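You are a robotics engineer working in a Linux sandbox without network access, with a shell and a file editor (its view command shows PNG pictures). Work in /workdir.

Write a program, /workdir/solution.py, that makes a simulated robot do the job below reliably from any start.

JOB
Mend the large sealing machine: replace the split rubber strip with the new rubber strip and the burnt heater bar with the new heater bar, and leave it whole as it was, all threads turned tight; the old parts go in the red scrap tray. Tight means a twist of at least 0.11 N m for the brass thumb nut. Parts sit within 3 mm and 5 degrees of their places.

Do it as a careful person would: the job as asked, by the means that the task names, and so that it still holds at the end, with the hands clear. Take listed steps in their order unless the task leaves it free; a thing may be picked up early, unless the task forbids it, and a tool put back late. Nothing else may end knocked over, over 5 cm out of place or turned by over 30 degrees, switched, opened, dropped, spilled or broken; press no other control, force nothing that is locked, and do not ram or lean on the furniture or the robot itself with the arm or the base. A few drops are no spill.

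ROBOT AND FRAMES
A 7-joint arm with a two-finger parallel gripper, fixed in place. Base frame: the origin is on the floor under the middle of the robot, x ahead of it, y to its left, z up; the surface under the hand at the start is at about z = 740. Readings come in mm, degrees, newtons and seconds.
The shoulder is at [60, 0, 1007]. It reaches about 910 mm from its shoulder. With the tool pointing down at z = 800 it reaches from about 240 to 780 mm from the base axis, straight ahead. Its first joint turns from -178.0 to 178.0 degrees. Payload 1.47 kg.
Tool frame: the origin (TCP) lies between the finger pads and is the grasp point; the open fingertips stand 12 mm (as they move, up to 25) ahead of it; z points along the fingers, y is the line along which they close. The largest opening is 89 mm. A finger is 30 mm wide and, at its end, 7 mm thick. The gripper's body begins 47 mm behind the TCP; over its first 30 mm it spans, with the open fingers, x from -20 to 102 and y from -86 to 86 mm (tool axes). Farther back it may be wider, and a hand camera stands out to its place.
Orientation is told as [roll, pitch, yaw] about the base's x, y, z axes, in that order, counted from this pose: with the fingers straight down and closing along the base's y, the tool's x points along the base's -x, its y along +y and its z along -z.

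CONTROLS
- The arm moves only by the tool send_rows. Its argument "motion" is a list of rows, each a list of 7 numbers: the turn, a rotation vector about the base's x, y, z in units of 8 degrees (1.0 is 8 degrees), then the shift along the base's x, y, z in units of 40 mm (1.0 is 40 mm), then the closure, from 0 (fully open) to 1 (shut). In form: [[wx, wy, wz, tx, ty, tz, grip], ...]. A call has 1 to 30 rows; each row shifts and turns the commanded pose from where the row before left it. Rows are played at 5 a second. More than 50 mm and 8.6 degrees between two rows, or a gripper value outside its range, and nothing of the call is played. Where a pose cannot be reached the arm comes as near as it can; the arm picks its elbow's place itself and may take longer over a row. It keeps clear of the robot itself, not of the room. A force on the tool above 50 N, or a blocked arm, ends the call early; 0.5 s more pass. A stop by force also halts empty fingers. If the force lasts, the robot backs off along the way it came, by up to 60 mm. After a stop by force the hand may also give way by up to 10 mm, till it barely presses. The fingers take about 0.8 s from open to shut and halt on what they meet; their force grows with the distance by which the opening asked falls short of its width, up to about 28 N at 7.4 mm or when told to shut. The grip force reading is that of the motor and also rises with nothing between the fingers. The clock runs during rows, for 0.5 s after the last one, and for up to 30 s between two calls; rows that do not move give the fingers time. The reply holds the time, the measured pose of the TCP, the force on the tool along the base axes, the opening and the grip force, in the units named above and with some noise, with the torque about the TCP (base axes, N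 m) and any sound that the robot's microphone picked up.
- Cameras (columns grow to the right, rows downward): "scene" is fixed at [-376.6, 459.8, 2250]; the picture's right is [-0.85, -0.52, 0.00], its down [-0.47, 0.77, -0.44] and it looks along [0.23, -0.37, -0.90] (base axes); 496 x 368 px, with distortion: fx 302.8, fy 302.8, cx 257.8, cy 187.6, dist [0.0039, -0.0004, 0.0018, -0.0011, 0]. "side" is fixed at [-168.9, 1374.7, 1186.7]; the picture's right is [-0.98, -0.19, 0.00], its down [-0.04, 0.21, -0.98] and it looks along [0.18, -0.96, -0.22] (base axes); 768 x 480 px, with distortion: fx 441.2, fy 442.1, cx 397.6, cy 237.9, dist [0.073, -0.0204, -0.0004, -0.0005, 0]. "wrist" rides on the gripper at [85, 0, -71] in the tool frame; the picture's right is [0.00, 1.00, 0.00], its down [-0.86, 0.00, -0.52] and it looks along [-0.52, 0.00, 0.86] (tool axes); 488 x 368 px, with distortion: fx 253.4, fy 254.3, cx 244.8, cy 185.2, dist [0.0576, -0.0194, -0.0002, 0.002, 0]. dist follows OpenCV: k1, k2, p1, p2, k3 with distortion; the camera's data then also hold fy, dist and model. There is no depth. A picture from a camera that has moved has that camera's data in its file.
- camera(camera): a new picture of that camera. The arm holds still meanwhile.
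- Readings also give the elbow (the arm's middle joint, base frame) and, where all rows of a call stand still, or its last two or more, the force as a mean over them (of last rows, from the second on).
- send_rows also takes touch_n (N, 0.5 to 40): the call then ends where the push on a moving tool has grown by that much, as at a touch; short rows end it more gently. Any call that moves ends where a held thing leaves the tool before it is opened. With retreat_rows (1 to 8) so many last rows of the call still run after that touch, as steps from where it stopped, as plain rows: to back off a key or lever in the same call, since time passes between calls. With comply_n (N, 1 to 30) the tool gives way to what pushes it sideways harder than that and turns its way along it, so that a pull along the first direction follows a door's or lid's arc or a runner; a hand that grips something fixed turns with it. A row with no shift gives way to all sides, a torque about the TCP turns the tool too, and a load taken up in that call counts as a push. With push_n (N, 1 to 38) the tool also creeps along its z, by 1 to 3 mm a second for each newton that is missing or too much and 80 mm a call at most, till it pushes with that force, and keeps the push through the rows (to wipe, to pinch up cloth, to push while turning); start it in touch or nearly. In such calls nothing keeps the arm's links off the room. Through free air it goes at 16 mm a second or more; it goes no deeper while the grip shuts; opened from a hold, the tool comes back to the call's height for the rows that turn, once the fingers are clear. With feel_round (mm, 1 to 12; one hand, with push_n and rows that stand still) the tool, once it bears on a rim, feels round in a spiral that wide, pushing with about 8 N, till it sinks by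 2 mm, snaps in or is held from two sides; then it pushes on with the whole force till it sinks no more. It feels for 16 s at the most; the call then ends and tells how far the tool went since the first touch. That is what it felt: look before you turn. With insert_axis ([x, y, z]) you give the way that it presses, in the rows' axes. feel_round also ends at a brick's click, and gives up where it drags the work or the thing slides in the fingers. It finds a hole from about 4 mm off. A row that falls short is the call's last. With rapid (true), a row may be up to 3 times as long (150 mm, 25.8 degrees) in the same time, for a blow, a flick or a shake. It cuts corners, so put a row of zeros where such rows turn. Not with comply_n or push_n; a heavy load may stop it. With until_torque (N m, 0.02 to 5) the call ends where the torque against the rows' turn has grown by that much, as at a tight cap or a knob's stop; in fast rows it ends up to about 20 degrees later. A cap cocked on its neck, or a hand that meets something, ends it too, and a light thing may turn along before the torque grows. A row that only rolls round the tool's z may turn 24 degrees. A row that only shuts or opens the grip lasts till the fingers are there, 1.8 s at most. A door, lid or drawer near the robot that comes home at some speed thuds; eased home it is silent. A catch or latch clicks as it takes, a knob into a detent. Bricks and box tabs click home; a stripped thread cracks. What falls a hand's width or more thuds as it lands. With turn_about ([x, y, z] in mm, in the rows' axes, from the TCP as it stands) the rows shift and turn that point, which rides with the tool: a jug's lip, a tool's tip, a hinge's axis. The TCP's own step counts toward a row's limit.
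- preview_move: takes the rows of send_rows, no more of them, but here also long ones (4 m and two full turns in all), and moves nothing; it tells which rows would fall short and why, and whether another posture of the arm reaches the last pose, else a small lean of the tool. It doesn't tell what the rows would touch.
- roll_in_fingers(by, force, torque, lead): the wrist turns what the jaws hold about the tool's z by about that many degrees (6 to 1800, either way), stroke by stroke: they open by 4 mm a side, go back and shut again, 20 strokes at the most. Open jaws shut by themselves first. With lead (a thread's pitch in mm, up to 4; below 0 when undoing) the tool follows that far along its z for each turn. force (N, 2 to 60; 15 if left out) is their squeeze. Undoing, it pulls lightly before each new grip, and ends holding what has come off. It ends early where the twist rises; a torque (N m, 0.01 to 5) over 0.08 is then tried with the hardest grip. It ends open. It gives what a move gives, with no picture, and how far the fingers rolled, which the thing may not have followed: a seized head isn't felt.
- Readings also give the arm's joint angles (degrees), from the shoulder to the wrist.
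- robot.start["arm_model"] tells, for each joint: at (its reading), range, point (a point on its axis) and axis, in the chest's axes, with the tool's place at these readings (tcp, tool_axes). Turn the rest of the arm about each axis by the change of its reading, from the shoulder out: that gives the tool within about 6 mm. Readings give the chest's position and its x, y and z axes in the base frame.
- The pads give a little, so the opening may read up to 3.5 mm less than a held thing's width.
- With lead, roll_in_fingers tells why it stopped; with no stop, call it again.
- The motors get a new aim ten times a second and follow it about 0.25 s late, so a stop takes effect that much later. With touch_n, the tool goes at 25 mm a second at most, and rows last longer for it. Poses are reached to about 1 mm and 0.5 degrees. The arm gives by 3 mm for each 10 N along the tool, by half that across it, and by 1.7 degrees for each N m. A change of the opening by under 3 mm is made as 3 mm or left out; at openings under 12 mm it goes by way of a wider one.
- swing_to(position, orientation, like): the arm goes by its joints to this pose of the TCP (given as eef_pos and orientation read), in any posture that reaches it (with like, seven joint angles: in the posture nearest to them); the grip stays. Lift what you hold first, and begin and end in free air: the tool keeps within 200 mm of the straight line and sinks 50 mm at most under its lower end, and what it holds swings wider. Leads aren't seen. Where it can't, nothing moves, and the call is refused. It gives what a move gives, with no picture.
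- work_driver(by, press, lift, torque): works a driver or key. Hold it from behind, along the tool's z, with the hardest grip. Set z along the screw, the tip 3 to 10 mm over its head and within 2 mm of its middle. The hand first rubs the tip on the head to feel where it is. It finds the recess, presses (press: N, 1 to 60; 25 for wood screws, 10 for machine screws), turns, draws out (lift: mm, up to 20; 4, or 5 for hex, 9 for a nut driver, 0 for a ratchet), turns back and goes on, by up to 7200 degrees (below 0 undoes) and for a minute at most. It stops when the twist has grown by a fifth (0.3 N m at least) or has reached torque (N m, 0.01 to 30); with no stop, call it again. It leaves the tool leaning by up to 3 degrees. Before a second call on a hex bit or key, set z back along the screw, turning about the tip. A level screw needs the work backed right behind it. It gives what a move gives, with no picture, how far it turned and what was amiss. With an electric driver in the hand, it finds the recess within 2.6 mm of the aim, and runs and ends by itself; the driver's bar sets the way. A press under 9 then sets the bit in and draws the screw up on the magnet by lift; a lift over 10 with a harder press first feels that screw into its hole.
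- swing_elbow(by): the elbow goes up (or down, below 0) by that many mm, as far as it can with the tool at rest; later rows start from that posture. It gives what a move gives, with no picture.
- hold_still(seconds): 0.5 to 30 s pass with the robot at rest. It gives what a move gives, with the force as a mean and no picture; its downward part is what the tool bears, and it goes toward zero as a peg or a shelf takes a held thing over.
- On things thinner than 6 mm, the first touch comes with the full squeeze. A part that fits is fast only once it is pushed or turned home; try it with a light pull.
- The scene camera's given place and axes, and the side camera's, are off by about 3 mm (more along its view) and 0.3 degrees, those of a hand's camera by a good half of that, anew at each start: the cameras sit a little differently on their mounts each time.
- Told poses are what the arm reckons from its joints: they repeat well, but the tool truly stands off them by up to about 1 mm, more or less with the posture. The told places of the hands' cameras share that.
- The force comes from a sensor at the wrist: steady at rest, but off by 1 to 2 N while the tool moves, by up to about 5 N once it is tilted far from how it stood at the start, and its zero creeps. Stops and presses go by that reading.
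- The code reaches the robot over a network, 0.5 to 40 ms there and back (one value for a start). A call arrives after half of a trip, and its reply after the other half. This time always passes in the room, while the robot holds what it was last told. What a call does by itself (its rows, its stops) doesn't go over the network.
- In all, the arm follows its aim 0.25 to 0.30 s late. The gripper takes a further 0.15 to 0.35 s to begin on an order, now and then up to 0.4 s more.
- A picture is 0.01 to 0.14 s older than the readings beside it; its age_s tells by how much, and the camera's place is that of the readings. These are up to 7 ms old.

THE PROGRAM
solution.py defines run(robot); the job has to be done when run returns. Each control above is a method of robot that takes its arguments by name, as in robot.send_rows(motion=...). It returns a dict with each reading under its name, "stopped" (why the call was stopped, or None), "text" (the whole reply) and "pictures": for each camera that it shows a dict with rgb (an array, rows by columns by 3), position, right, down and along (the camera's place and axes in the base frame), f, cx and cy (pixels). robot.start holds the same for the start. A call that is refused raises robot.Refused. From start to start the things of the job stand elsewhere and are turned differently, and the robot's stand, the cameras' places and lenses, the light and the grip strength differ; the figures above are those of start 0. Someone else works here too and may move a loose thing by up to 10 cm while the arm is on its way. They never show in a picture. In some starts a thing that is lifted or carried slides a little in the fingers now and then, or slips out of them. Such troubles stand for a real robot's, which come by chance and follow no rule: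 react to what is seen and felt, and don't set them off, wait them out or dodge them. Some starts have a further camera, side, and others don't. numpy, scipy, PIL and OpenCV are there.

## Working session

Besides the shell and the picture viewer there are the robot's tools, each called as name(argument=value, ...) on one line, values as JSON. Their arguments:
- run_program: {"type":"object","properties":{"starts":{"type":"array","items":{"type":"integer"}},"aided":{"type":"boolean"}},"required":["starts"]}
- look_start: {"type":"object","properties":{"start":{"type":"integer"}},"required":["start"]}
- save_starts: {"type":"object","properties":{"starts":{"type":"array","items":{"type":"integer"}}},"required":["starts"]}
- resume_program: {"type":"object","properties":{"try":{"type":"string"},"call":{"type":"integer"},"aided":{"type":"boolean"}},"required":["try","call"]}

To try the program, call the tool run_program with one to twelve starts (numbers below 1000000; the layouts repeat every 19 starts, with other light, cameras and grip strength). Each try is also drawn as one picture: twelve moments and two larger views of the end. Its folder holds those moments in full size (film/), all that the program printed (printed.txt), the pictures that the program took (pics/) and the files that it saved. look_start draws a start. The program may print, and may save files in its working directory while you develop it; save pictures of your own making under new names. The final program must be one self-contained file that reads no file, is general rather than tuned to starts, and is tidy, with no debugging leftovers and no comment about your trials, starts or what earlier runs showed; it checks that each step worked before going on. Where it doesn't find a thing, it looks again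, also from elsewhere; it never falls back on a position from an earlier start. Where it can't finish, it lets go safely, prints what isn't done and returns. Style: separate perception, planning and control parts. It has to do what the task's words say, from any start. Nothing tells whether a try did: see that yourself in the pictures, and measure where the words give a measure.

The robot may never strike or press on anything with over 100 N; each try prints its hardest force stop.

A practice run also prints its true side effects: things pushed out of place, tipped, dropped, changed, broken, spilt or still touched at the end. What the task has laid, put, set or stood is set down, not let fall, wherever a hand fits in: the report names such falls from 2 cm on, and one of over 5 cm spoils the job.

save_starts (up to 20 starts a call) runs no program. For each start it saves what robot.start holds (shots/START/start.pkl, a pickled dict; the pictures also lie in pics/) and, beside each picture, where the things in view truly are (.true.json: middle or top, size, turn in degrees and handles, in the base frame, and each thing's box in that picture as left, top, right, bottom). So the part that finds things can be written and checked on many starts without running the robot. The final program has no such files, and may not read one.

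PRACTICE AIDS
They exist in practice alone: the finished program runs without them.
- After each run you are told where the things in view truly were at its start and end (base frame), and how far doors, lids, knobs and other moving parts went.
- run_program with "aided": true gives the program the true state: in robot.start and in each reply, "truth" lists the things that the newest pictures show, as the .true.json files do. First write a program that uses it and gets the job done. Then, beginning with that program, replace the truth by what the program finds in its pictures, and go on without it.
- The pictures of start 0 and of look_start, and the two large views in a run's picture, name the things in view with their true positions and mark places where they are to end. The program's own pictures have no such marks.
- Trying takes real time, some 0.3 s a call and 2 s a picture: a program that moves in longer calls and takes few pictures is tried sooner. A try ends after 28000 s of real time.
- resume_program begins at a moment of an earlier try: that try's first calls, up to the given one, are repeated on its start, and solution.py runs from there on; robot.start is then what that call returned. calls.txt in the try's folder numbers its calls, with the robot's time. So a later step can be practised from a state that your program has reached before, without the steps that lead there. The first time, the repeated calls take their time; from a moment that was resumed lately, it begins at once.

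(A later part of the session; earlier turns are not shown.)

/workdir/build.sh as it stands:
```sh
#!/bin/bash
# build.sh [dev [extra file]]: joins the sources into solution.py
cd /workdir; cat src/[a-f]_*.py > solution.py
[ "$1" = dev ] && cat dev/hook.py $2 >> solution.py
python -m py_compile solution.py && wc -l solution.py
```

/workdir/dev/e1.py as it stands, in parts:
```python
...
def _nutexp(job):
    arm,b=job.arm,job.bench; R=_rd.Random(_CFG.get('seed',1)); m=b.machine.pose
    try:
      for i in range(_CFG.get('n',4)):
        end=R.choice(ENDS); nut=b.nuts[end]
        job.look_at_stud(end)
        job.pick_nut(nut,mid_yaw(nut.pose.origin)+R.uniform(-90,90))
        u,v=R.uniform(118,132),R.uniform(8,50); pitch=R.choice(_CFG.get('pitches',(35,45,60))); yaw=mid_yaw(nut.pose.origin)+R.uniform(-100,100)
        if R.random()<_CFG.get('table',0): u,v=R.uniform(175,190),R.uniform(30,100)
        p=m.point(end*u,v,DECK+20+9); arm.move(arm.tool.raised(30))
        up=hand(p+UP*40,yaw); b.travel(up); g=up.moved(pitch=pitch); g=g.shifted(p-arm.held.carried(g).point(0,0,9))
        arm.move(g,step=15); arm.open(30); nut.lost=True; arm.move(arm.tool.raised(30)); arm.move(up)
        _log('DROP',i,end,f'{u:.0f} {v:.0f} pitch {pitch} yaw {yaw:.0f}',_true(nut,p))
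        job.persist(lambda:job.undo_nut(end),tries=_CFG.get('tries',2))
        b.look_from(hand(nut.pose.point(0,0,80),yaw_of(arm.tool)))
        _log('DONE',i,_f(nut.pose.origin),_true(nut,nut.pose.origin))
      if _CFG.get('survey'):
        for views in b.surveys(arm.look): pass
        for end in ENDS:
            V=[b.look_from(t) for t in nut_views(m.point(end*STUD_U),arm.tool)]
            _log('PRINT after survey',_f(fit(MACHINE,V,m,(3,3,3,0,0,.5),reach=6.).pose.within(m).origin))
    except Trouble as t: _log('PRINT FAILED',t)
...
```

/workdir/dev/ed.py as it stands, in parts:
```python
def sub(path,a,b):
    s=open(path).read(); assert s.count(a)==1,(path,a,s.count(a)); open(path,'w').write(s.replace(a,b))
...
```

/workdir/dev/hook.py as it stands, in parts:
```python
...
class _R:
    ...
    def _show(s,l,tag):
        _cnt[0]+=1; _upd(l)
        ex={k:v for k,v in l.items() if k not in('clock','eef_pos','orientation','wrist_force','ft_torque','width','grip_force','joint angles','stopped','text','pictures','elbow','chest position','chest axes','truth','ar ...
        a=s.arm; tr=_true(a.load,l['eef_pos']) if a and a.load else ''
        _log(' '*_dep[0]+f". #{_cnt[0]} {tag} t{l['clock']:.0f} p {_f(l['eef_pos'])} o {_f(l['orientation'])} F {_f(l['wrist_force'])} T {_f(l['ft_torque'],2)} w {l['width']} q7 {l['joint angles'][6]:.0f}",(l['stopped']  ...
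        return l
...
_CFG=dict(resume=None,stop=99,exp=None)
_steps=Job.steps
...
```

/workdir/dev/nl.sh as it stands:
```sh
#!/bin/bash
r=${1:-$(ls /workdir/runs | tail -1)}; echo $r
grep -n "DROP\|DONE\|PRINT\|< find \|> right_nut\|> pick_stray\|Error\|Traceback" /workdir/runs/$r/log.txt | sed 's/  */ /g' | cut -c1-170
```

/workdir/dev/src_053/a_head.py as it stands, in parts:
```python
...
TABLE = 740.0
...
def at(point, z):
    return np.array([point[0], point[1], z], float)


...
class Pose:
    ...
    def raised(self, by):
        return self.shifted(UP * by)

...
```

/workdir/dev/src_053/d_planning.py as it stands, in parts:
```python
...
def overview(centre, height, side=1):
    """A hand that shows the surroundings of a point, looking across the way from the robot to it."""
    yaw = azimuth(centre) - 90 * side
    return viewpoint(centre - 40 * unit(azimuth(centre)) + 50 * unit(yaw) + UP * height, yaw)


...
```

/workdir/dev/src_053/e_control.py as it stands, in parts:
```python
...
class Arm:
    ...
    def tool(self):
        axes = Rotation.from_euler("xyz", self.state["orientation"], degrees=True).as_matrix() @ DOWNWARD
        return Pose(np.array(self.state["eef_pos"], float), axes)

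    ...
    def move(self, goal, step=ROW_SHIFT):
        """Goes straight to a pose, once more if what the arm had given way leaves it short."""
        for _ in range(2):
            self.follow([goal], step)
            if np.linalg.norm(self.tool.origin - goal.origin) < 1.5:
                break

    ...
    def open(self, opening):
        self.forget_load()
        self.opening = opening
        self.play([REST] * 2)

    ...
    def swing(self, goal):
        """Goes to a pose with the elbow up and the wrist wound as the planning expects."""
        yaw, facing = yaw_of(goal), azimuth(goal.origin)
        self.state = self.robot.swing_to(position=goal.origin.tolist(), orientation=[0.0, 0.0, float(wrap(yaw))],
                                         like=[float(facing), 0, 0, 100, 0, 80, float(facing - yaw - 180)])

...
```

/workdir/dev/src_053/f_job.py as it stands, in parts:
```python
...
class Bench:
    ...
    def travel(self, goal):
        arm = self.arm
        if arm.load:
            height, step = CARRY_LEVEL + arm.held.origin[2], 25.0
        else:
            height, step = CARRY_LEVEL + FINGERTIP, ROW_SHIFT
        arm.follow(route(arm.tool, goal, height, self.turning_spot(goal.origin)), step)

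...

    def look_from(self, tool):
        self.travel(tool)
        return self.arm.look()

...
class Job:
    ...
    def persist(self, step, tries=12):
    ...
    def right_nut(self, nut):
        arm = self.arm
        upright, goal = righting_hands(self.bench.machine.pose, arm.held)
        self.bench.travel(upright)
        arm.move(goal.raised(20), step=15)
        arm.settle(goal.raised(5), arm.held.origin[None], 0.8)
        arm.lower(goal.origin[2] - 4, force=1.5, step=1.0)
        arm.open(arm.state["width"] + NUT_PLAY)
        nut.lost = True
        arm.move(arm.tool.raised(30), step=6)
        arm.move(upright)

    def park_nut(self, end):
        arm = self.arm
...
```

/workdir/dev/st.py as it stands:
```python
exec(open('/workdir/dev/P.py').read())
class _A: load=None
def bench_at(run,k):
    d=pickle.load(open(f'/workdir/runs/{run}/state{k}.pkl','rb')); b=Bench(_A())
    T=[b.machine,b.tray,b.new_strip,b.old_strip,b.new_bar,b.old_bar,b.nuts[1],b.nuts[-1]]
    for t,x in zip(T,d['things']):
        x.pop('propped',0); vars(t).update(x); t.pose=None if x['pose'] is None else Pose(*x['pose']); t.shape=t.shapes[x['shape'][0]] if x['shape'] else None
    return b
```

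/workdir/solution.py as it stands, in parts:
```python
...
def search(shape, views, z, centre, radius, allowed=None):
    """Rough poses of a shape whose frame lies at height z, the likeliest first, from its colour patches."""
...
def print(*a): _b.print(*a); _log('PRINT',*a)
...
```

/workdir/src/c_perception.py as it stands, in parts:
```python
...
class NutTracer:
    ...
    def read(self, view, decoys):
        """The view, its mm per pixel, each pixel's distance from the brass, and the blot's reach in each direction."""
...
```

```bash
cd /workdir; sed -n 643,742p runs/053_start118/log.txt | sed 's/  */ /g' | cut -c1-190
```

```text
DONE 3 453.1 410.7 764.5 TRUE 453 409 773 y-120 t0 764 783
> look_at_stud 1
 . #796 27r d[-54.5 -243.7 -14.9] t1504 p 398.8 167.1 830.2 o 0.1 0.1 177.4 F 0.8 0.2 0.2 T -0.01 0.12 0.01 w 28.1 q7 39 
 . #797 2r d[0.0 0.0 0.0] t1505 p 398.8 167.1 830.2 o 0.1 0.1 177.4 F 0.8 0.1 0.4 T -0.01 0.13 0.01 w 28.1 q7 39 
 view 79
 > machine_here
 fit v79 n1 foot0 1.00 1.00 m0.12 z740.3 
 < machine_here local -0.00 -0.04 -0.00 -0.03
> pick_nut thumb nut -74.11489855632891
 . #799 2r d[0.0 0.0 0.0] t1506 p 398.8 167.1 830.2 o 0.1 0.1 177.4 F 0.8 0.0 0.3 T 0.01 0.12 0.01 w 28.1 q7 39 
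 . #800 7r d[42.1 -4.9 0.1] t1508 p 441.3 162.2 830.5 o 0.1 -0.2 177.4 F 0.5 0.0 0.4 T 0.00 0.08 0.02 w 28.1 q7 16 
 . #801 2r d[0.0 0.0 0.0] t1509 p 441.1 162.2 830.5 o 0.1 -0.2 177.4 F 0.7 0.2 0.3 T -0.02 0.11 0.01 w 28.1 q7 16 
 view 80
 > follow
 fit v80 n1 foot0 1.00 1.00 m0.27 z764.0 
 fit v80 n1 foot0 1.00 1.00 m0.26 z764.0 
 < follow 0.1 thumb nut 441.1 162.3 764.0 y87.4 p-0.0 foot 0 TRUE 441 161 773 y161 t0 764 783
 . #803 2r d[-0.2 -0.0 -0.2] t1510 p 441.1 162.1 830.5 o 0.1 -0.2 177.4 F 0.7 0.0 0.3 T 0.00 0.12 0.01 w 28.1 q7 16 
 . #804 2r d[0.0 0.0 0.0] t1511 p 441.1 162.1 830.5 o 0.1 -0.2 177.4 F 0.8 0.0 0.4 T 0.01 0.13 0.01 w 28.1 q7 16 
 view 81
 > follow
 fit v81 n1 foot0 1.00 1.00 m0.28 z764.0 
 fit v81 n2 foot0 1.00 1.00 m0.29 z764.0 
 < follow 0.1 thumb nut 441.1 162.4 764.0 y87.3 p-0.0 foot 0 TRUE 441 161 773 y161 t0 764 783
 . #806 2r d[0.0 0.0 0.0] t1512 p 441.1 162.1 830.5 o 0.1 -0.2 177.4 F 0.7 0.1 0.3 T -0.01 0.11 0.02 w 28.1 q7 16 
 . #807 2r d[-0.0 0.3 -18.2] t1513 p 440.9 162.2 811.8 o 0.0 0.2 177.3 F 0.7 0.0 0.3 T 0.01 0.11 0.01 w 28.1 q7 11 
 . #808 2r d[0.0 0.0 -1.5] touch t1514 p 440.7 162.7 810.7 o -0.1 0.2 176.9 F 0.8 0.0 0.3 T 0.01 0.13 0.01 w 28.1 q7 12 
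 . #809 8r d[0.0 0.0 -10.4] touch t1516 p 441.0 162.5 800.2 o -0.1 0.2 176.9 F 0.8 -0.3 1.1 T 0.00 0.14 0.03 w 28.1 q7 9 
 . #810 2r d[0.0 0.0 0.0] t1518 p 441.0 162.6 800.4 o -0.1 0.2 176.9 F 0.7 0.7 0.9 T 0.01 0.12 0.02 w 20.9 q7 9 
 . #811 2r d[0.0 0.0 0.0] t1519 p 441.0 162.6 800.4 o -0.1 0.2 176.9 F 0.8 0.1 0.4 T -0.01 0.13 0.01 w 27.2 q7 9 
 . #812 17r d[0.1 0.1 -0.1] t1523 p 440.6 162.4 800.2 o 0.1 0.0 -92.7 F 0.7 0.1 0.3 T -0.01 0.12 0.01 w 27.2 q7 -75 
 . #813 2r d[0.0 0.0 0.0] t1525 p 440.7 162.3 800.2 o 0.1 0.0 -92.7 F 1.1 0.0 0.4 T -0.01 0.13 0.01 w 21.2 q7 -75 
. #814 2r d[0.0 0.0 30.0] t1526 p 440.9 162.5 830.6 o 0.0 0.0 -92.7 F 0.9 0.1 -0.2 T -0.01 0.13 0.02 w 21.2 q7 -68 TRUE 441 161 804 y161 t3 794 814
. #815 9r d[-26.8 5.3 2.4] t1528 p 413.8 167.7 832.0 o 0.0 0.0 -64.6 F 0.9 0.0 0.0 T 0.01 0.14 0.01 w 21.2 q7 -88 TRUE 414 167 806 y-170 t3 796 816
. #816 10r d[10.9 -22.4 -27.8] t1531 p 425.1 144.9 805.2 o 0.4 65.2 -64.5 F 1.0 -0.2 -0.2 T 0.01 0.09 0.08 w 21.2 q7 -165 TRUE 415 165 793 y-164 t65 777 808
. #817 2r d[0.0 0.0 0.0] t1532 p 424.8 145.1 805.1 o 0.4 65.2 -64.3 F 1.0 -0.1 0.1 T 0.03 0.09 0.08 w 30.1 q7 -165 
. #818 2r d[0.0 0.0 30.0] t1533 p 425.2 145.4 834.1 o 0.5 65.1 -64.2 F 0.9 -0.3 0.1 T 0.04 0.09 0.05 w 30.1 q7 -162 
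. #819 10r d[-11.1 22.4 -1.1] t1536 p 413.9 168.0 833.3 o -0.1 0.1 -64.7 F 0.7 0.0 0.4 T 0.01 0.13 0.02 w 30.1 q7 -88 
DROP 4 1 120 15 pitch 65 yaw -65 TRUE 411 164 774 y-161 t58 758 789
> undo_nut 1
 > recover_nut 1
 > find thumb nut
 . #820 9r d[-16.3 -55.8 126.7] t1538 p 397.3 111.6 960.2 o -0.2 -0.3 -63.6 F 0.8 0.0 0.2 T 0.01 0.13 0.01 w 30.1 q7 -80 
 . #821 2r d[0.0 0.0 0.0] t1539 p 397.3 111.7 960.2 o -0.2 -0.3 -63.6 F 0.8 0.0 0.1 T 0.01 0.13 0.00 w 30.1 q7 -80 
 view 82
 . #823 2r d[0.0 0.0 0.0] t1540 p 397.3 111.7 960.2 o -0.2 -0.3 -63.6 F 0.6 0.1 0.2 T 0.00 0.10 0.00 w 30.1 q7 -80 
 . #824 2r d[0.0 0.0 0.0] t1541 p 397.3 111.7 960.2 o -0.2 -0.3 -63.6 F 0.6 0.1 0.2 T 0.00 0.11 0.01 w 59.9 q7 -80 
 . #825 18r d[-19.8 63.2 -143.2] t1546 p 377.8 175.3 816.9 o 0.2 0.0 -18.8 F 0.8 0.0 0.2 T 0.00 0.12 0.02 w 59.9 q7 -124 
 . #826 2r d[0.0 0.0 0.0] t1546 p 377.8 175.3 816.9 o 0.2 0.0 -18.8 F 0.9 0.1 0.3 T -0.02 0.15 0.02 w 59.9 q7 -124 
 view 83
 . #828 21r d[31.4 15.2 0.1] t1551 p 408.9 189.9 816.9 o -0.1 -0.1 -108.9 F 0.8 0.1 0.2 T 0.01 0.14 0.01 w 59.9 q7 -47 
 . #829 2r d[0.0 0.0 0.0] t1552 p 408.9 189.8 816.9 o -0.1 -0.1 -108.9 F 0.7 0.0 0.3 T 0.02 0.13 0.02 w 59.9 q7 -47 
 view 84
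 . #831 21r d[15.8 -31.1 0.1] t1557 p 425.1 159.8 817.4 o 0.0 0.2 161.0 F 0.9 -0.1 0.3 T 0.01 0.14 0.02 w 59.9 q7 32 
 . #832 2r d[0.0 0.0 0.0] t1558 p 425.1 159.8 817.4 o 0.0 0.2 161.0 F 1.0 0.0 0.1 T 0.01 0.15 0.02 w 59.9 q7 32 
 view 85
 . #834 21r d[-32.1 -16.6 -0.4] t1563 p 392.8 143.0 816.9 o 0.2 0.0 71.2 F 0.8 0.0 0.4 T 0.00 0.14 0.02 w 59.9 q7 100 
 . #835 2r d[0.0 0.0 0.0] t1564 p 392.8 143.0 816.9 o 0.2 0.0 71.2 F 0.7 0.1 0.3 T -0.01 0.12 0.02 w 59.9 q7 100 
 view 86
 > find
 < find 0.53 0.66 0.75 24.21 mid 409.5 164.7 772.7 tilt 57 head -78 TRUE 411 164 774 y-161 t58 758 789
 > pick_stray_nut thumb nut
 . #837 2r d[0.0 0.0 0.0] t1569 p 392.9 143.0 816.9 o 0.2 0.0 71.2 F 0.8 0.0 0.4 T 0.00 0.13 0.03 w 25.9 q7 100 
 . #838 13r d[15.3 27.7 1.2] t1572 p 408.1 170.5 817.7 o -0.1 -0.1 101.8 F 0.8 -0.1 0.4 T 0.02 0.13 0.01 w 25.9 q7 79 
 . #839 2r d[0.0 0.0 0.4] touch t1573 p 408.1 170.3 818.8 o -0.1 -0.1 101.8 F 0.8 -0.2 0.3 T 0.03 0.14 0.01 w 25.9 q7 79 
 . #840 2r d[0.1 0.4 -0.7] t1574 p 408.1 170.1 817.7 o -0.1 -0.1 101.8 F 0.8 -0.2 0.3 T 0.04 0.13 0.02 w 25.9 q7 79 
 . #841 13r d[0.0 0.0 -17.6] touch t1577 p 408.2 171.1 800.0 o -0.2 -0.1 101.8 F 1.0 -0.1 0.2 T 0.02 0.16 0.02 w 25.9 q7 78 
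 . #842 2r d[0.0 0.0 0.0] t1578 p 407.3 170.7 800.0 o 0.0 -0.1 102.3 F -1.3 -1.1 1.4 T -0.01 0.21 0.02 w 20.9 q7 77 
 . #843 11r d[0.0 0.0 20.0] touch t1581 p 407.6 171.0 819.2 o -0.1 -0.1 102.3 F 0.7 -0.1 -0.2 T 0.03 0.11 0.02 w 20.9 q7 78 TRUE 409 163 794 y-161 t60 778 810
 > right_nut thumb nut
 . #844 30r d[86.4 -7.3 10.4] t1588 p 494.2 163.9 830.1 o 0.1 0.3 -93.0 F 0.7 0.2 0.1 T -0.01 0.11 0.00 w 20.9 q7 -50 TRUE 495 170 806 y4 t60 790 822
 . #845 6r d[64.8 -5.5 4.1] t1590 p 559.3 157.7 834.4 o 0.1 0.2 -93.0 F 0.9 -0.2 0.1 T 0.03 0.14 0.01 w 20.9 q7 -50 TRUE 560 164 810 y4 t60 794 826
 . #846 2r d[-0.9 -5.5 -13.6] t1590 p 558.5 152.9 821.2 o -0.2 0.1 -92.5 F 0.8 -0.1 0.0 T 0.02 0.12 0.02 w 20.9 q7 -50 TRUE 559 159 797 y4 t60 781 813
 . #847 2r d[-0.1 -0.7 -15.4] t1591 p 558.2 152.2 805.6 o -0.2 0.1 -92.5 F 0.7 -0.2 0.1 T 0.04 0.12 0.02 w 20.9 q7 -48 TRUE 559 158 781 y4 t60 765 797
 . #848 10r d[0.0 0.0 -8.8] touch t1594 p 558.2 152.3 798.1 o -0.2 0.1 -92.5 F 0.3 -0.2 0.9 T 0.04 0.12 0.02 w 20.9 q7 -48 stopped in row 9: the force on the tool chang TRUE 559 158 774 y4 t
 . #849 2r d[0.0 0.0 0.0] t1595 p 558.2 152.4 798.1 o 0.0 -0.3 -93.0 F 0.8 -0.1 0.6 T 0.02 0.13 0.03 w 25.9 q7 -47 
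 . #850 6r d[0.0 0.0 30.0] t1597 p 558.0 152.0 828.1 o 0.1 -0.3 -93.0 F 0.8 -0.1 0.1 T 0.02 0.12 0.02 w 25.9 q7 -49 
 . #851 2r d[0.7 6.3 5.6] t1598 p 558.7 158.4 833.5 o -0.2 0.1 -92.5 F 0.9 -0.1 0.3 T 0.03 0.14 0.01 w 25.9 q7 -49 
 > find thumb nut
 . #852 9r d[-24.5 -67.0 126.5] t1600 p 534.4 90.9 959.8 o 0.3 0.0 -73.2 F 0.8 -0.1 0.3 T 0.02 0.13 0.02 w 25.9 q7 -89 
 . #853 2r d[0.0 0.0 0.0] t1601 p 534.5 90.9 959.8 o 0.2 0.0 -73.2 F 0.7 0.0 0.3 T 0.01 0.11 0.01 w 25.9 q7 -89 
 view 87
 . #855 2r d[0.0 0.0 0.0] t1602 p 534.5 90.9 959.8 o 0.2 0.0 -73.2 F 0.9 -0.1 0.2 T 0.02 0.15 0.02 w 25.9 q7 -89 
 . #856 2r d[0.0 0.0 0.0] t1604 p 534.5 90.9 959.8 o 0.2 0.0 -73.2 F 0.8 -0.1 0.3 T 0.02 0.14 0.02 w 59.9 q7 -89 
 . #857 24r d[-0.7 81.3 -142.8] t1609 p 533.9 172.1 816.7 o 0.1 0.2 -27.1 F 0.8 0.0 0.3 T 0.01 0.13 0.02 w 59.9 q7 -103 
 . #858 2r d[0.0 0.0 0.0] t1610 p 533.9 172.2 816.7 o 0.1 0.2 -27.1 F 0.8 -0.1 0.1 T 0.02 0.12 0.02 w 59.9 q7 -103 
 view 88
 . #860 28r d[33.5 10.9 0.3] t1616 p 566.9 182.9 817.8 o -0.2 -0.2 -116.8 F 0.7 -0.2 0.4 T 0.03 0.11 0.02 w 59.9 q7 -20 
 . #861 2r d[0.0 0.0 0.0] t1617 p 566.9 183.0 817.8 o -0.2 -0.2 -116.8 F 0.7 -0.2 0.4 T 0.04 0.11 0.02 w 59.9 q7 -20 
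 view 89
 . #863 29r d[11.4 -33.5 -0.8] t1624 p 579.0 149.6 816.1 o 0.2 0.2 153.0 F 0.6 0.0 0.4 T 0.00 0.09 0.01 w 59.9 q7 68 
 . #864 2r d[0.0 0.0 0.0] t1625 p 579.0 149.7 816.1 o 0.2 0.2 153.0 F 0.6 0.1 0.3 T -0.01 0.10 0.02 w 59.9 q7 68 
 view 90
 . #866 29r d[-34.3 -11.1 0.9] t1631 p 544.6 138.0 817.2 o 0.0 0.1 63.0 F 0.6 -0.1 0.2 T 0.03 0.10 0.01 w 59.9 q7 151 
 . #867 2r d[0.0 0.0 0.0] t1632 p 544.6 138.2 817.2 o 0.0 0.1 63.0 F 0.7 0.0 0.3 T 0.01 0.11 0.01 w 59.9 q7 151 
 view 91
 > find
 < find 0.59 0.61 0.79 0.96 mid 557.0 158.2 771.0 tilt 60 head 88 TRUE 558 158 774 y4 t58 758 789
 > pick_stray_nut thumb nut
 . #869 2r d[0.0 0.0 0.0] t1636 p 544.6 138.1 817.2 o 0.0 0.1 63.0 F 0.6 0.0 0.3 T 0.02 0.10 0.01 w 25.9 q7 151 
```

```bash
cd /workdir; cat dev/n8.py | head -40; grep -n "stopped in row.*TRUE\|> right_nut" runs/053_start118/log.txt | sed 's/  */ /g' | cut -c1-220 | head -40
```

```text
exec(open('/workdir/dev/st.py').read())
import time
b=bench_at('036_start118',9); m=b.machine.pose; nut=b.nuts[1]; S=b.solids(nut); rng=np.random.default_rng(0)
for tilt in (58,90,180,0):
  for u,v,z in ((126,16,24),(112,14,24),(123,160,24),(128,45,24),(166,60,0)):
    for yaw in ((0,45,90,180) if 0<tilt<180 else (17,)):
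        pose=Pose.flat(m.point(u,v,0),m.yaw+yaw).moved(pitch=tilt).moved(w=-HEAD_MIDDLE); pose=pose.raised(m.origin[2]+z-pose.place(NUT_RIMS)[:,2].min())
        t=time.time(); g,o,h=best_nut_grip(pose,m,S); up,goal=righting_hands(m,h); n=h.carried(goal)
        print(tilt,u,v,yaw,'| yaw',round(wrap(yaw_of(g)-m.yaw-yaw)),'tips',round(g.origin[2]-25-m.origin[2],1),'open',round(o,1),'room',round(room(g,o,S),1),'head',h.point(0,0,HEAD_MIDDLE),'-> tilt',round(n.tilt),'feas',feasible(goal),'room',round(room(goal,o,S),1),round(time.time()-t,2))
89: > right_nut thumb nut
94: . #383 10r d[0.0 0.0 -8.6] touch t698 p 557.7 152.5 802.8 o 0.1 0.2 -93.0 F 0.1 0.0 0.2 T 0.01 0.04 0.02 w 20.9 q7 -63 stopped in row 7: the force on the tool chang TRUE 557 158 774 y-21 t58 757 791
127: > right_nut thumb nut
131: . #415 10r d[0.0 0.0 -8.9] touch t766 p 558.0 144.0 796.7 o 0.6 59.6 -92.1 F 0.2 0.0 -0.3 T 0.11 0.01 -0.02 w 20.9 q7 -135 stopped in row 5: the force on the tool chang TRUE 558 158 774 y-29 t2 764 784
186: . #455 14r d[0.0 0.0 -19.3] touch t847 p 453.4 410.0 801.6 o 0.3 0.1 87.4 F 0.1 0.2 0.5 T -0.02 0.01 0.00 w 20.9 q7 137 stopped in row 12: the force on the tool chan TRUE 453 410 774 y-30 t0 764 783
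262: > right_nut thumb nut
267: . #514 10r d[0.0 0.0 -8.6] touch t947 p 557.6 137.9 798.0 o -0.3 65.0 -92.8 F 0.3 -0.5 0.6 T 0.07 0.03 0.02 w 20.9 q7 -146 stopped in row 5: the force on the tool chang TRUE 557 156 774 y-99 t6 763 785
321: . #553 15r d[0.0 0.0 -20.2] touch t1024 p 441.4 162.5 801.1 o 0.1 0.0 87.2 F 0.5 0.2 0.4 T -0.02 0.10 0.02 w 20.9 q7 111 stopped in row 14: the force on the tool chan TRUE 441 161 774 y-103 t0 764 783
401: > right_nut thumb nut
405: . #615 11r d[0.0 0.0 -9.1] touch t1139 p 558.5 139.7 801.3 o -0.4 57.6 -93.0 F 0.8 -0.2 0.1 T 0.09 0.05 0.05 w 20.9 q7 -144 stopped in row 5: the force on the tool chang TRUE 559 155 774 y161 t5 763 784
459: . #654 15r d[0.0 0.0 -20.2] touch t1217 p 441.0 162.3 800.1 o 0.1 -0.1 87.5 F 0.2 0.0 0.7 T 0.00 0.05 0.02 w 20.9 q7 96 stopped in row 14: the force on the tool chan TRUE 441 161 774 y161 t0 764 783
540: > right_nut thumb nut
545: . #718 10r d[0.0 0.0 -8.8] touch t1343 p 559.4 158.6 801.1 o 0.0 28.6 -92.8 F 0.7 -0.7 0.4 T 0.08 0.05 0.03 w 21.2 q7 -117 stopped in row 5: the force on the tool chang TRUE 558 156 774 y-150 t61 757 791
578: > right_nut thumb nut
582: . #750 11r d[0.0 0.0 -9.2] touch t1412 p 557.8 143.1 798.1 o 0.0 58.5 -92.5 F 0.6 -0.9 0.8 T 0.08 0.05 0.06 w 20.9 q7 -144 stopped in row 6: the force on the tool chang TRUE 557 156 774 y-120 t1 764 783
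637: . #790 14r d[0.0 0.0 -19.3] touch t1494 p 453.2 410.0 801.8 o 0.2 0.1 87.0 F 0.5 0.0 0.4 T -0.01 0.11 0.01 w 20.9 q7 122 stopped in row 12: the force on the tool chan TRUE 453 409 773 y-120 t0 764 783
712: > right_nut thumb nut
717: . #848 10r d[0.0 0.0 -8.8] touch t1594 p 558.2 152.3 798.1 o -0.2 0.1 -92.5 F 0.3 -0.2 0.9 T 0.04 0.12 0.02 w 20.9 q7 -48 stopped in row 9: the force on the tool chang TRUE 559 158 774 y4 t60 758 790
750: > right_nut thumb nut
754: . #880 10r d[0.0 0.0 -8.9] touch t1663 p 558.2 142.5 794.6 o -0.2 59.7 -92.7 F 0.5 -0.5 0.5 T 0.06 0.07 0.07 w 20.9 q7 -68 stopped in row 8: the force on the tool chang TRUE 560 155 774 y7 t2 764 784
808: . #919 15r d[0.0 0.0 -20.4] touch t1741 p 439.9 162.1 799.4 o 0.0 0.1 87.6 F 0.5 -0.4 0.9 T 0.05 0.08 0.02 w 20.9 q7 134 stopped in row 14: the force on the tool chan TRUE 440 161 774 y7 t0 764 783
884: > right_nut thumb nut
888: . #977 10r d[0.0 0.0 -8.5] touch t1852 p 557.6 139.9 799.0 o 0.1 55.7 -92.6 F 0.5 -0.1 0.4 T 0.07 0.04 0.03 w 20.9 q7 -65 stopped in row 7: the force on the tool chang TRUE 559 155 774 y-85 t3 764 784
942: . #1016 15r d[0.0 0.0 -19.8] touch t1930 p 439.8 164.0 798.7 o 0.1 -0.2 87.3 F 0.2 0.0 0.7 T -0.02 0.07 0.01 w 20.9 q7 134 stopped in row 15: the force on the tool chan TRUE 440 162 774 y-85 t0 764 783
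1017: > right_nut thumb nut
1022: . #1074 10r d[0.0 0.0 -8.9] touch t2034 p 562.9 153.3 797.9 o -0.3 -0.1 -62.7 F 0.2 0.4 0.5 T -0.04 0.07 0.01 w 22.9 q7 -78 stopped in row 7: the force on the tool chang TRUE 560 158 782 y-136 t137 765 799
1056: > right_nut thumb nut
1060: . #1107 10r d[0.0 0.0 -8.5] touch t2108 p 557.9 141.0 793.8 o -0.5 65.0 -93.5 F 0.6 -0.5 0.5 T 0.11 0.04 0.05 w 21.2 q7 -75 stopped in row 8: the force on the tool chang TRUE 559 154 775 y26 t80 760 790
1093: > right_nut thumb nut
1097: . #1139 10r d[0.0 0.0 -8.4] touch t2179 p 559.4 157.8 797.8 o -0.3 28.6 -92.9 F 0.7 0.0 0.6 T 0.06 0.05 0.02 w 20.9 q7 -45 stopped in row 9: the force on the tool chang TRUE 560 156 774 y43 t61 757 791
1132: > right_nut thumb nut
1136: . #1173 9r d[0.0 0.0 -8.0] touch t2252 p 558.3 143.7 794.8 o 0.4 58.3 -92.3 F 0.6 -0.7 0.6 T 0.08 0.07 0.06 w 20.9 q7 -68 stopped in row 8: the force on the tool chang TRUE 560 155 774 y60 t0 764 783
1190: . #1212 15r d[0.0 0.0 -20.5] touch t2330 p 440.3 164.1 798.6 o -0.2 0.3 87.4 F 0.4 -0.2 0.4 T 0.08 0.04 0.01 w 20.9 q7 136 stopped in row 14: the force on the tool chan TRUE 441 164 774 y60 t1 765 784
```

```bash
cd /workdir; cat dev/ed.py; cat dev/e1.py | tail -3; grep -n "STEP" runs/036_start118/log.txt
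```

```text
def sub(path,a,b):
    s=open(path).read(); assert s.count(a)==1,(path,a,s.count(a)); open(path,'w').write(s.replace(a,b))
def cut(path,a,b,new):
    s=open(path).read(); i=s.index(a); j=s.index(b,i); open(path,'w').write(s[:i]+new+s[j:])
A,D,F,C,B,P,H='src/a_head.py','src/d_planning.py','src/f_job.py','src/e_control.py','src/b_things.py','src/c_perception.py','dev/hook.py'
    return _pl(self,*a,**k)
Arm.play=_capped
_CFG.update(resume=('036_start118',9),n=7,seed=5,cap=1600,tries=5,table=0.35,pitches=(60,65))
1:STEP 0 at call 0
61:STEP 1 at call 38
98:STEP 2 at call 62
192:STEP 3 at call 106
217:STEP 4 at call 125
283:STEP 5 at call 182
358:STEP 6 at call 248
389:STEP 7 at call 266
477:STEP 8 at call 304
491:STEP 9 at call 312
545:STEP 10 at call 349
598:STEP 11 at call 397
715:STEP 12 at call 489
```

```bash
cd /workdir; python - <<'E'
exec(open('dev/ed.py').read())
sub(F,'''    def look_from(self, tool):
''','''    def regain_posture(self):
        """Brings the elbow back to where it was for the calibration, as the arm's errors go with its posture."""
        aloft = overview(at(self.arm.tool.origin, TABLE), 220)
        self.travel(aloft)
        with suppress(self.arm.robot.Refused):
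            self.arm.swing(aloft)

    def look_from(self, tool):
''')
sub(F,'''        arm.move(arm.tool.raised(30), step=6)
        arm.move(upright)
''','''        arm.move(arm.tool.raised(30), step=6)
        arm.move(upright)
        self.bench.regain_posture()
''')
sub('dev/nutexp.py',"      if _CFG.get('survey'):","""      if _CFG.get('finish'):
        for n,f in _steps(job)[9:]: job.persist(f,tries=4)
      if _CFG.get('survey'):""")
sub(H,'''q7 {l['joint angles'][6]:.0f}"''','''q3 {l['joint angles'][2]:.0f} q7 {l['joint angles'][6]:.0f}"''')
E
cp dev/nutexp.py dev/e1.py; echo "_CFG.update(resume=('036_start118',9),n=6,seed=5,cap=1700,tries=5,table=0.35,pitches=(60,65),finish=1)" >> dev/e1.py; ./build.sh dev dev/e1.py
```

```text
2151 solution.py
```

resume_program(try="036_start118", call=312, aided=true)

```text
start 118: the program ran to its end; ended at 2420 s after 1012 calls; force stops 0; side effects: none; picture: runs/054_start118/film.png
truly, at the start (base frame, mm): large vacuum sealer middle [433.0, 287.0, 758.0], turned -93.0 degrees; new heater bar middle [650.0, 238.0, 746.0], turned -84.0 degrees; brass thumb nut middle [410.0, 410.0, 773.0], turned -93.0 degrees; brass thumb nut middle [399.0, 166.0, 773.0], turned -93.0 degrees; foam ring middle [447.0, 286.0, 768.0], turned -93.0 degrees; foam ring middle [523.0, 283.0, 768.0], turned -93.0 degrees; new rubber strip middle [696.0, 205.0, 747.0], turned -88.0 degrees; split rubber strip middle [564.0, 281.0, 767.0], turned -93.0 degrees; burnt heater bar middle [405.0, 288.0, 767.0], turned -93.0 degrees; scrap top [536.0, -91.0, 744.0], turned -80.0 degrees; large sealer lid middle [536.0, 282.0, 752.0], turned to 180.0 degrees (shut 0.0, open 180.0); red scrap tray middle [536.0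, -91.0, 751.0], turned -80.0 degrees; leaflet middle [827.0, 91.0, 873.0], turned -91.0 degrees; white card box lid flap middle [513.0, 469.0, 741.0], turned to 0.0 degrees (shut 90.0, open 0.0)
truly, at the end (base frame, mm): large vacuum sealer middle [432.0, 287.0, 758.0], turned -93.0 degrees; new heater bar middle [403.0, 288.0, 767.0], turned -93.0 degrees; brass thumb nut middle [410.0, 410.0, 773.0], turned -170.0 degrees; brass thumb nut middle [398.0, 166.0, 773.0], turned 96.0 degrees; foam ring middle [446.0, 286.0, 768.0], turned -93.0 degrees; foam ring middle [522.0, 282.0, 768.0], turned -93.0 degrees; new rubber strip middle [563.0, 280.0, 767.0], turned -93.0 degrees; split rubber strip middle [529.0, -65.0, 751.0], turned -170.0 degrees; burnt heater bar middle [535.0, -93.0, 750.0], turned -170.0 degrees; scrap top [536.0, -90.0, 744.0], turned -80.0 degrees; red scrap tray middle [536.0, -90.0, 751.0], turned -80.0 degrees; leaflet middle [827.0, 91.0, 873.0], turned -91.0 degrees
truly, parts that move: large sealer lid turns from 0 (shut) to 180 (open) degrees: 180 at the start, 180 to 180 on the way, 180 at the end; white card box lid flap turns from 90 (shut) to 0 (open) degrees: 0 at the start, 0 to 0 on the way, -0 at the end; white card box right lid wing turns from 90 (shut) to 0 (open) degrees: 0 at the start, 0 to 0 on the way, 0 at the end; white card box lid turns from 90 (shut) to 0 (open) degrees: 0 at the start, 0 to 0 on the way, -0 at the end; white card box left lid wing turns from 90 (shut) to 0 (open) degrees: 0 at the start, 0 to 0 on the way, 0 at the end; white card box right back ear turns from 90 (shut) to 0 (open) degrees: 0 at the start, 0 to 0 on the way, 0 at the end; white card box back wall turns from 90 (shut) to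 0 (open) degrees: -0 at the start, -0 to -0 on the way, 0 at the end
A nut is tight, at 0.21 N m.
A nut is tight, at 0.17 N m.
```

```bash
cd /workdir; dev/nl.sh | grep -v "> " | head -60; grep -n "swing\|< touch_top" runs/054_start118/log.txt | sed 's/  */ /g' | cut -c1-170; grep -B1 " swing " runs/054_start118/log.txt | grep -v swing | grep -o "q3 [-0-9]*" | tr '\n' ' '
```

```text
054_start118
39:DROP 0 -1 129 48 pitch 60 yaw -66 TRUE 472 410 774 y158 t90 760 789
61: < find 0.00 none TRUE 472 410 774 y158 t90 760 789
77: < find 0.00 mid 472.3 411.2 775.3 tilt 94 head -109 TRUE 472 410 774 y158 t90 760 789
118: < find 0.00 mid 557.7 159.1 774.8 tilt 91 head 87 TRUE 557 159 774 y-2 t90 760 789
158: < find 0.00 mid 558.5 158.0 774.1 tilt 59 head 86 TRUE 558 157 774 y-48 t58 757 791
197: < find 0.00 mid 558.0 157.3 774.1 tilt 4 head -224 TRUE 557 157 773 y-66 t0 764 783
235:DONE 0 452.7 411.7 764.5 TRUE 453 412 773 y-65 t0 764 783
274:DROP 1 1 131 13 pitch 65 yaw -83 TRUE 415 177 774 y127 t69 758 791
296: < find 0.00 mid 415.1 177.9 773.9 tilt 75 head 79 TRUE 415 177 774 y127 t69 758 791
337: < find 0.00 mid 561.9 164.3 774.9 tilt 92 head 83 TRUE 561 164 774 y175 t90 760 789
378: < find 0.00 mid 558.5 156.5 774.4 tilt 60 head 83 TRUE 558 156 774 y147 t58 756 791
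418: < find 0.00 mid 558.6 157.4 774.1 tilt 2 head -175 TRUE 558 157 773 y133 t0 764 783
455:DONE 1 440.4 162.5 764.0 TRUE 440 162 773 y133 t0 764 783
493:DROP 2 1 118 17 pitch 65 yaw -220 TRUE 414 170 774 y79 t58 756 791
516: < find 0.00 mid 413.9 170.7 773.0 tilt 60 head -227 TRUE 414 170 774 y79 t58 756 791
556: < find 0.00 mid 559.6 156.6 774.0 tilt 3 head -189 TRUE 559 156 773 y41 t0 764 783
593:DONE 2 440.1 163.4 764.0 TRUE 439 163 773 y41 t0 764 783
632:DROP 3 -1 188 45 pitch 65 yaw -208 TRUE 458 474 753 y-99 t58 735 770
655: < find 0.00 mid 457.5 475.1 753.4 tilt 57 head -219 TRUE 458 474 753 y-99 t58 735 770
695: < find 0.00 mid 558.2 156.9 774.0 tilt 3 head -215 TRUE 558 156 773 y-137 t0 764 783
733:DONE 3 453.4 408.6 764.5 TRUE 453 407 773 y-137 t0 764 783
771:DROP 4 1 120 15 pitch 65 yaw -64 TRUE 414 166 774 y54 t58 756 791
793: < find 0.00 mid 414.3 166.5 773.7 tilt 56 head -66 TRUE 414 166 774 y54 t58 756 791
834: < find 0.00 mid 558.2 156.3 774.0 tilt 3 head -216 TRUE 558 156 773 y-135 t0 764 783
871:DONE 4 441.0 162.6 764.0 TRUE 440 162 773 y-135 t0 764 783
909:DROP 5 1 132 16 pitch 65 yaw -197 TRUE 411 157 774 y-135 t58 756 791
931: < find 0.00 mid 412.1 157.8 772.4 tilt 61 head -194 TRUE 411 157 774 y-135 t58 756 791
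970: < find 0.00 mid 557.5 156.1 774.0 tilt 3 head -181 TRUE 557 155 773 y130 t0 764 783
1007:DONE 5 442.1 163.1 764.0 TRUE 441 162 773 y130 t0 764 783
1171:PRINT A nut is tight, at 0.21 N m.
1288:PRINT A nut is tight, at 0.17 N m.
98: . #387 swing t708 p 536.0 97.5 959.8 o 0.0 0.2 -72.8 F 0.3 0.0 -0.1 T 0.01 0.04 0.00 w 24.5 q3 12 q7 -95 
138: . #422 swing t780 p 535.8 98.0 960.7 o 0.0 -0.1 -72.5 F -0.3 0.0 -0.1 T 0.00 -0.04 0.00 w 25.9 q3 2 q7 -96 
177: . #456 swing t852 p 536.1 98.9 960.1 o 0.2 0.0 -72.6 F 0.1 0.4 0.0 T -0.05 0.02 0.00 w 25.9 q3 5 q7 -95 
317: . #559 swing t1037 p 535.7 97.9 959.6 o -0.1 -0.2 -72.6 F 0.7 0.0 0.1 T -0.01 0.12 0.01 w 25.9 q3 -1 q7 -96 
358: . #595 swing t1110 p 536.2 97.7 960.4 o 0.3 0.1 -72.5 F 0.5 -0.1 0.2 T 0.01 0.09 0.01 w 25.9 q3 4 q7 -96 
398: . #630 swing t1184 p 535.5 98.3 960.2 o 0.0 0.0 -72.3 F 0.3 0.0 0.2 T 0.00 0.06 0.02 w 25.9 q3 5 q7 -96 
536: . #731 swing t1375 p 536.8 99.3 960.3 o 0.1 0.0 -72.3 F 0.0 -0.6 0.3 T 0.08 0.04 0.02 w 25.9 q3 -2 q7 -96 
675: . #833 swing t1577 p 536.1 97.7 960.2 o 0.0 0.0 -72.6 F 0.9 0.1 0.1 T 0.00 0.14 0.02 w 25.9 q3 3 q7 -96 
814: . #935 swing t1763 p 535.2 98.6 960.2 o 0.2 0.2 -72.5 F 0.3 0.2 0.5 T 0.00 0.06 0.02 w 25.6 q3 -5 q7 -96 
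950: . #1034 swing t1953 p 536.0 98.2 959.9 o 0.2 0.2 -72.5 F 0.5 0.4 0.5 T -0.04 0.09 0.00 w 25.9 q3 -0 q7 -96 
1170: < touch_top -0.65
1287: < touch_top -0.49
q3 24 q3 15 q3 5 q3 -15 q3 5 q3 5 q3 -14 q3 17 q3 -21 q3 -36 
```

```bash
cd /workdir; ./build.sh; rm -rf dev/src_054; cp -r src dev/src_054; awk 'length>120' solution.py; python - <<'E'
import ast,re
s=open('solution.py').read(); t=ast.parse(s)
names=set()
for n in ast.walk(t):
    if isinstance(n,(ast.FunctionDef,ast.ClassDef)): names.add(n.name)
    if isinstance(n,ast.Name) and isinstance(n.ctx,ast.Store): names.add(n.id)
    if isinstance(n,ast.Attribute) and isinstance(n.ctx,ast.Store): names.add(n.attr)
    if isinstance(n,ast.alias): names.add(n.asname or n.name)
    if isinstance(n,ast.arg): names.add(n.arg)
for n in sorted(names):
    if len(re.findall(r'\b'+re.escape(n)+r'\b',s))<2: print('unused',n)
print([l for l in s.splitlines() if re.search(r'truth|open\(["\']|pickle|debug|start \d',l)])
E
md5sum solution.py
```

```text
2023 solution.py
unused run
[]
2213e98ba08977a42b7ec61de66a84fa  solution.py
```

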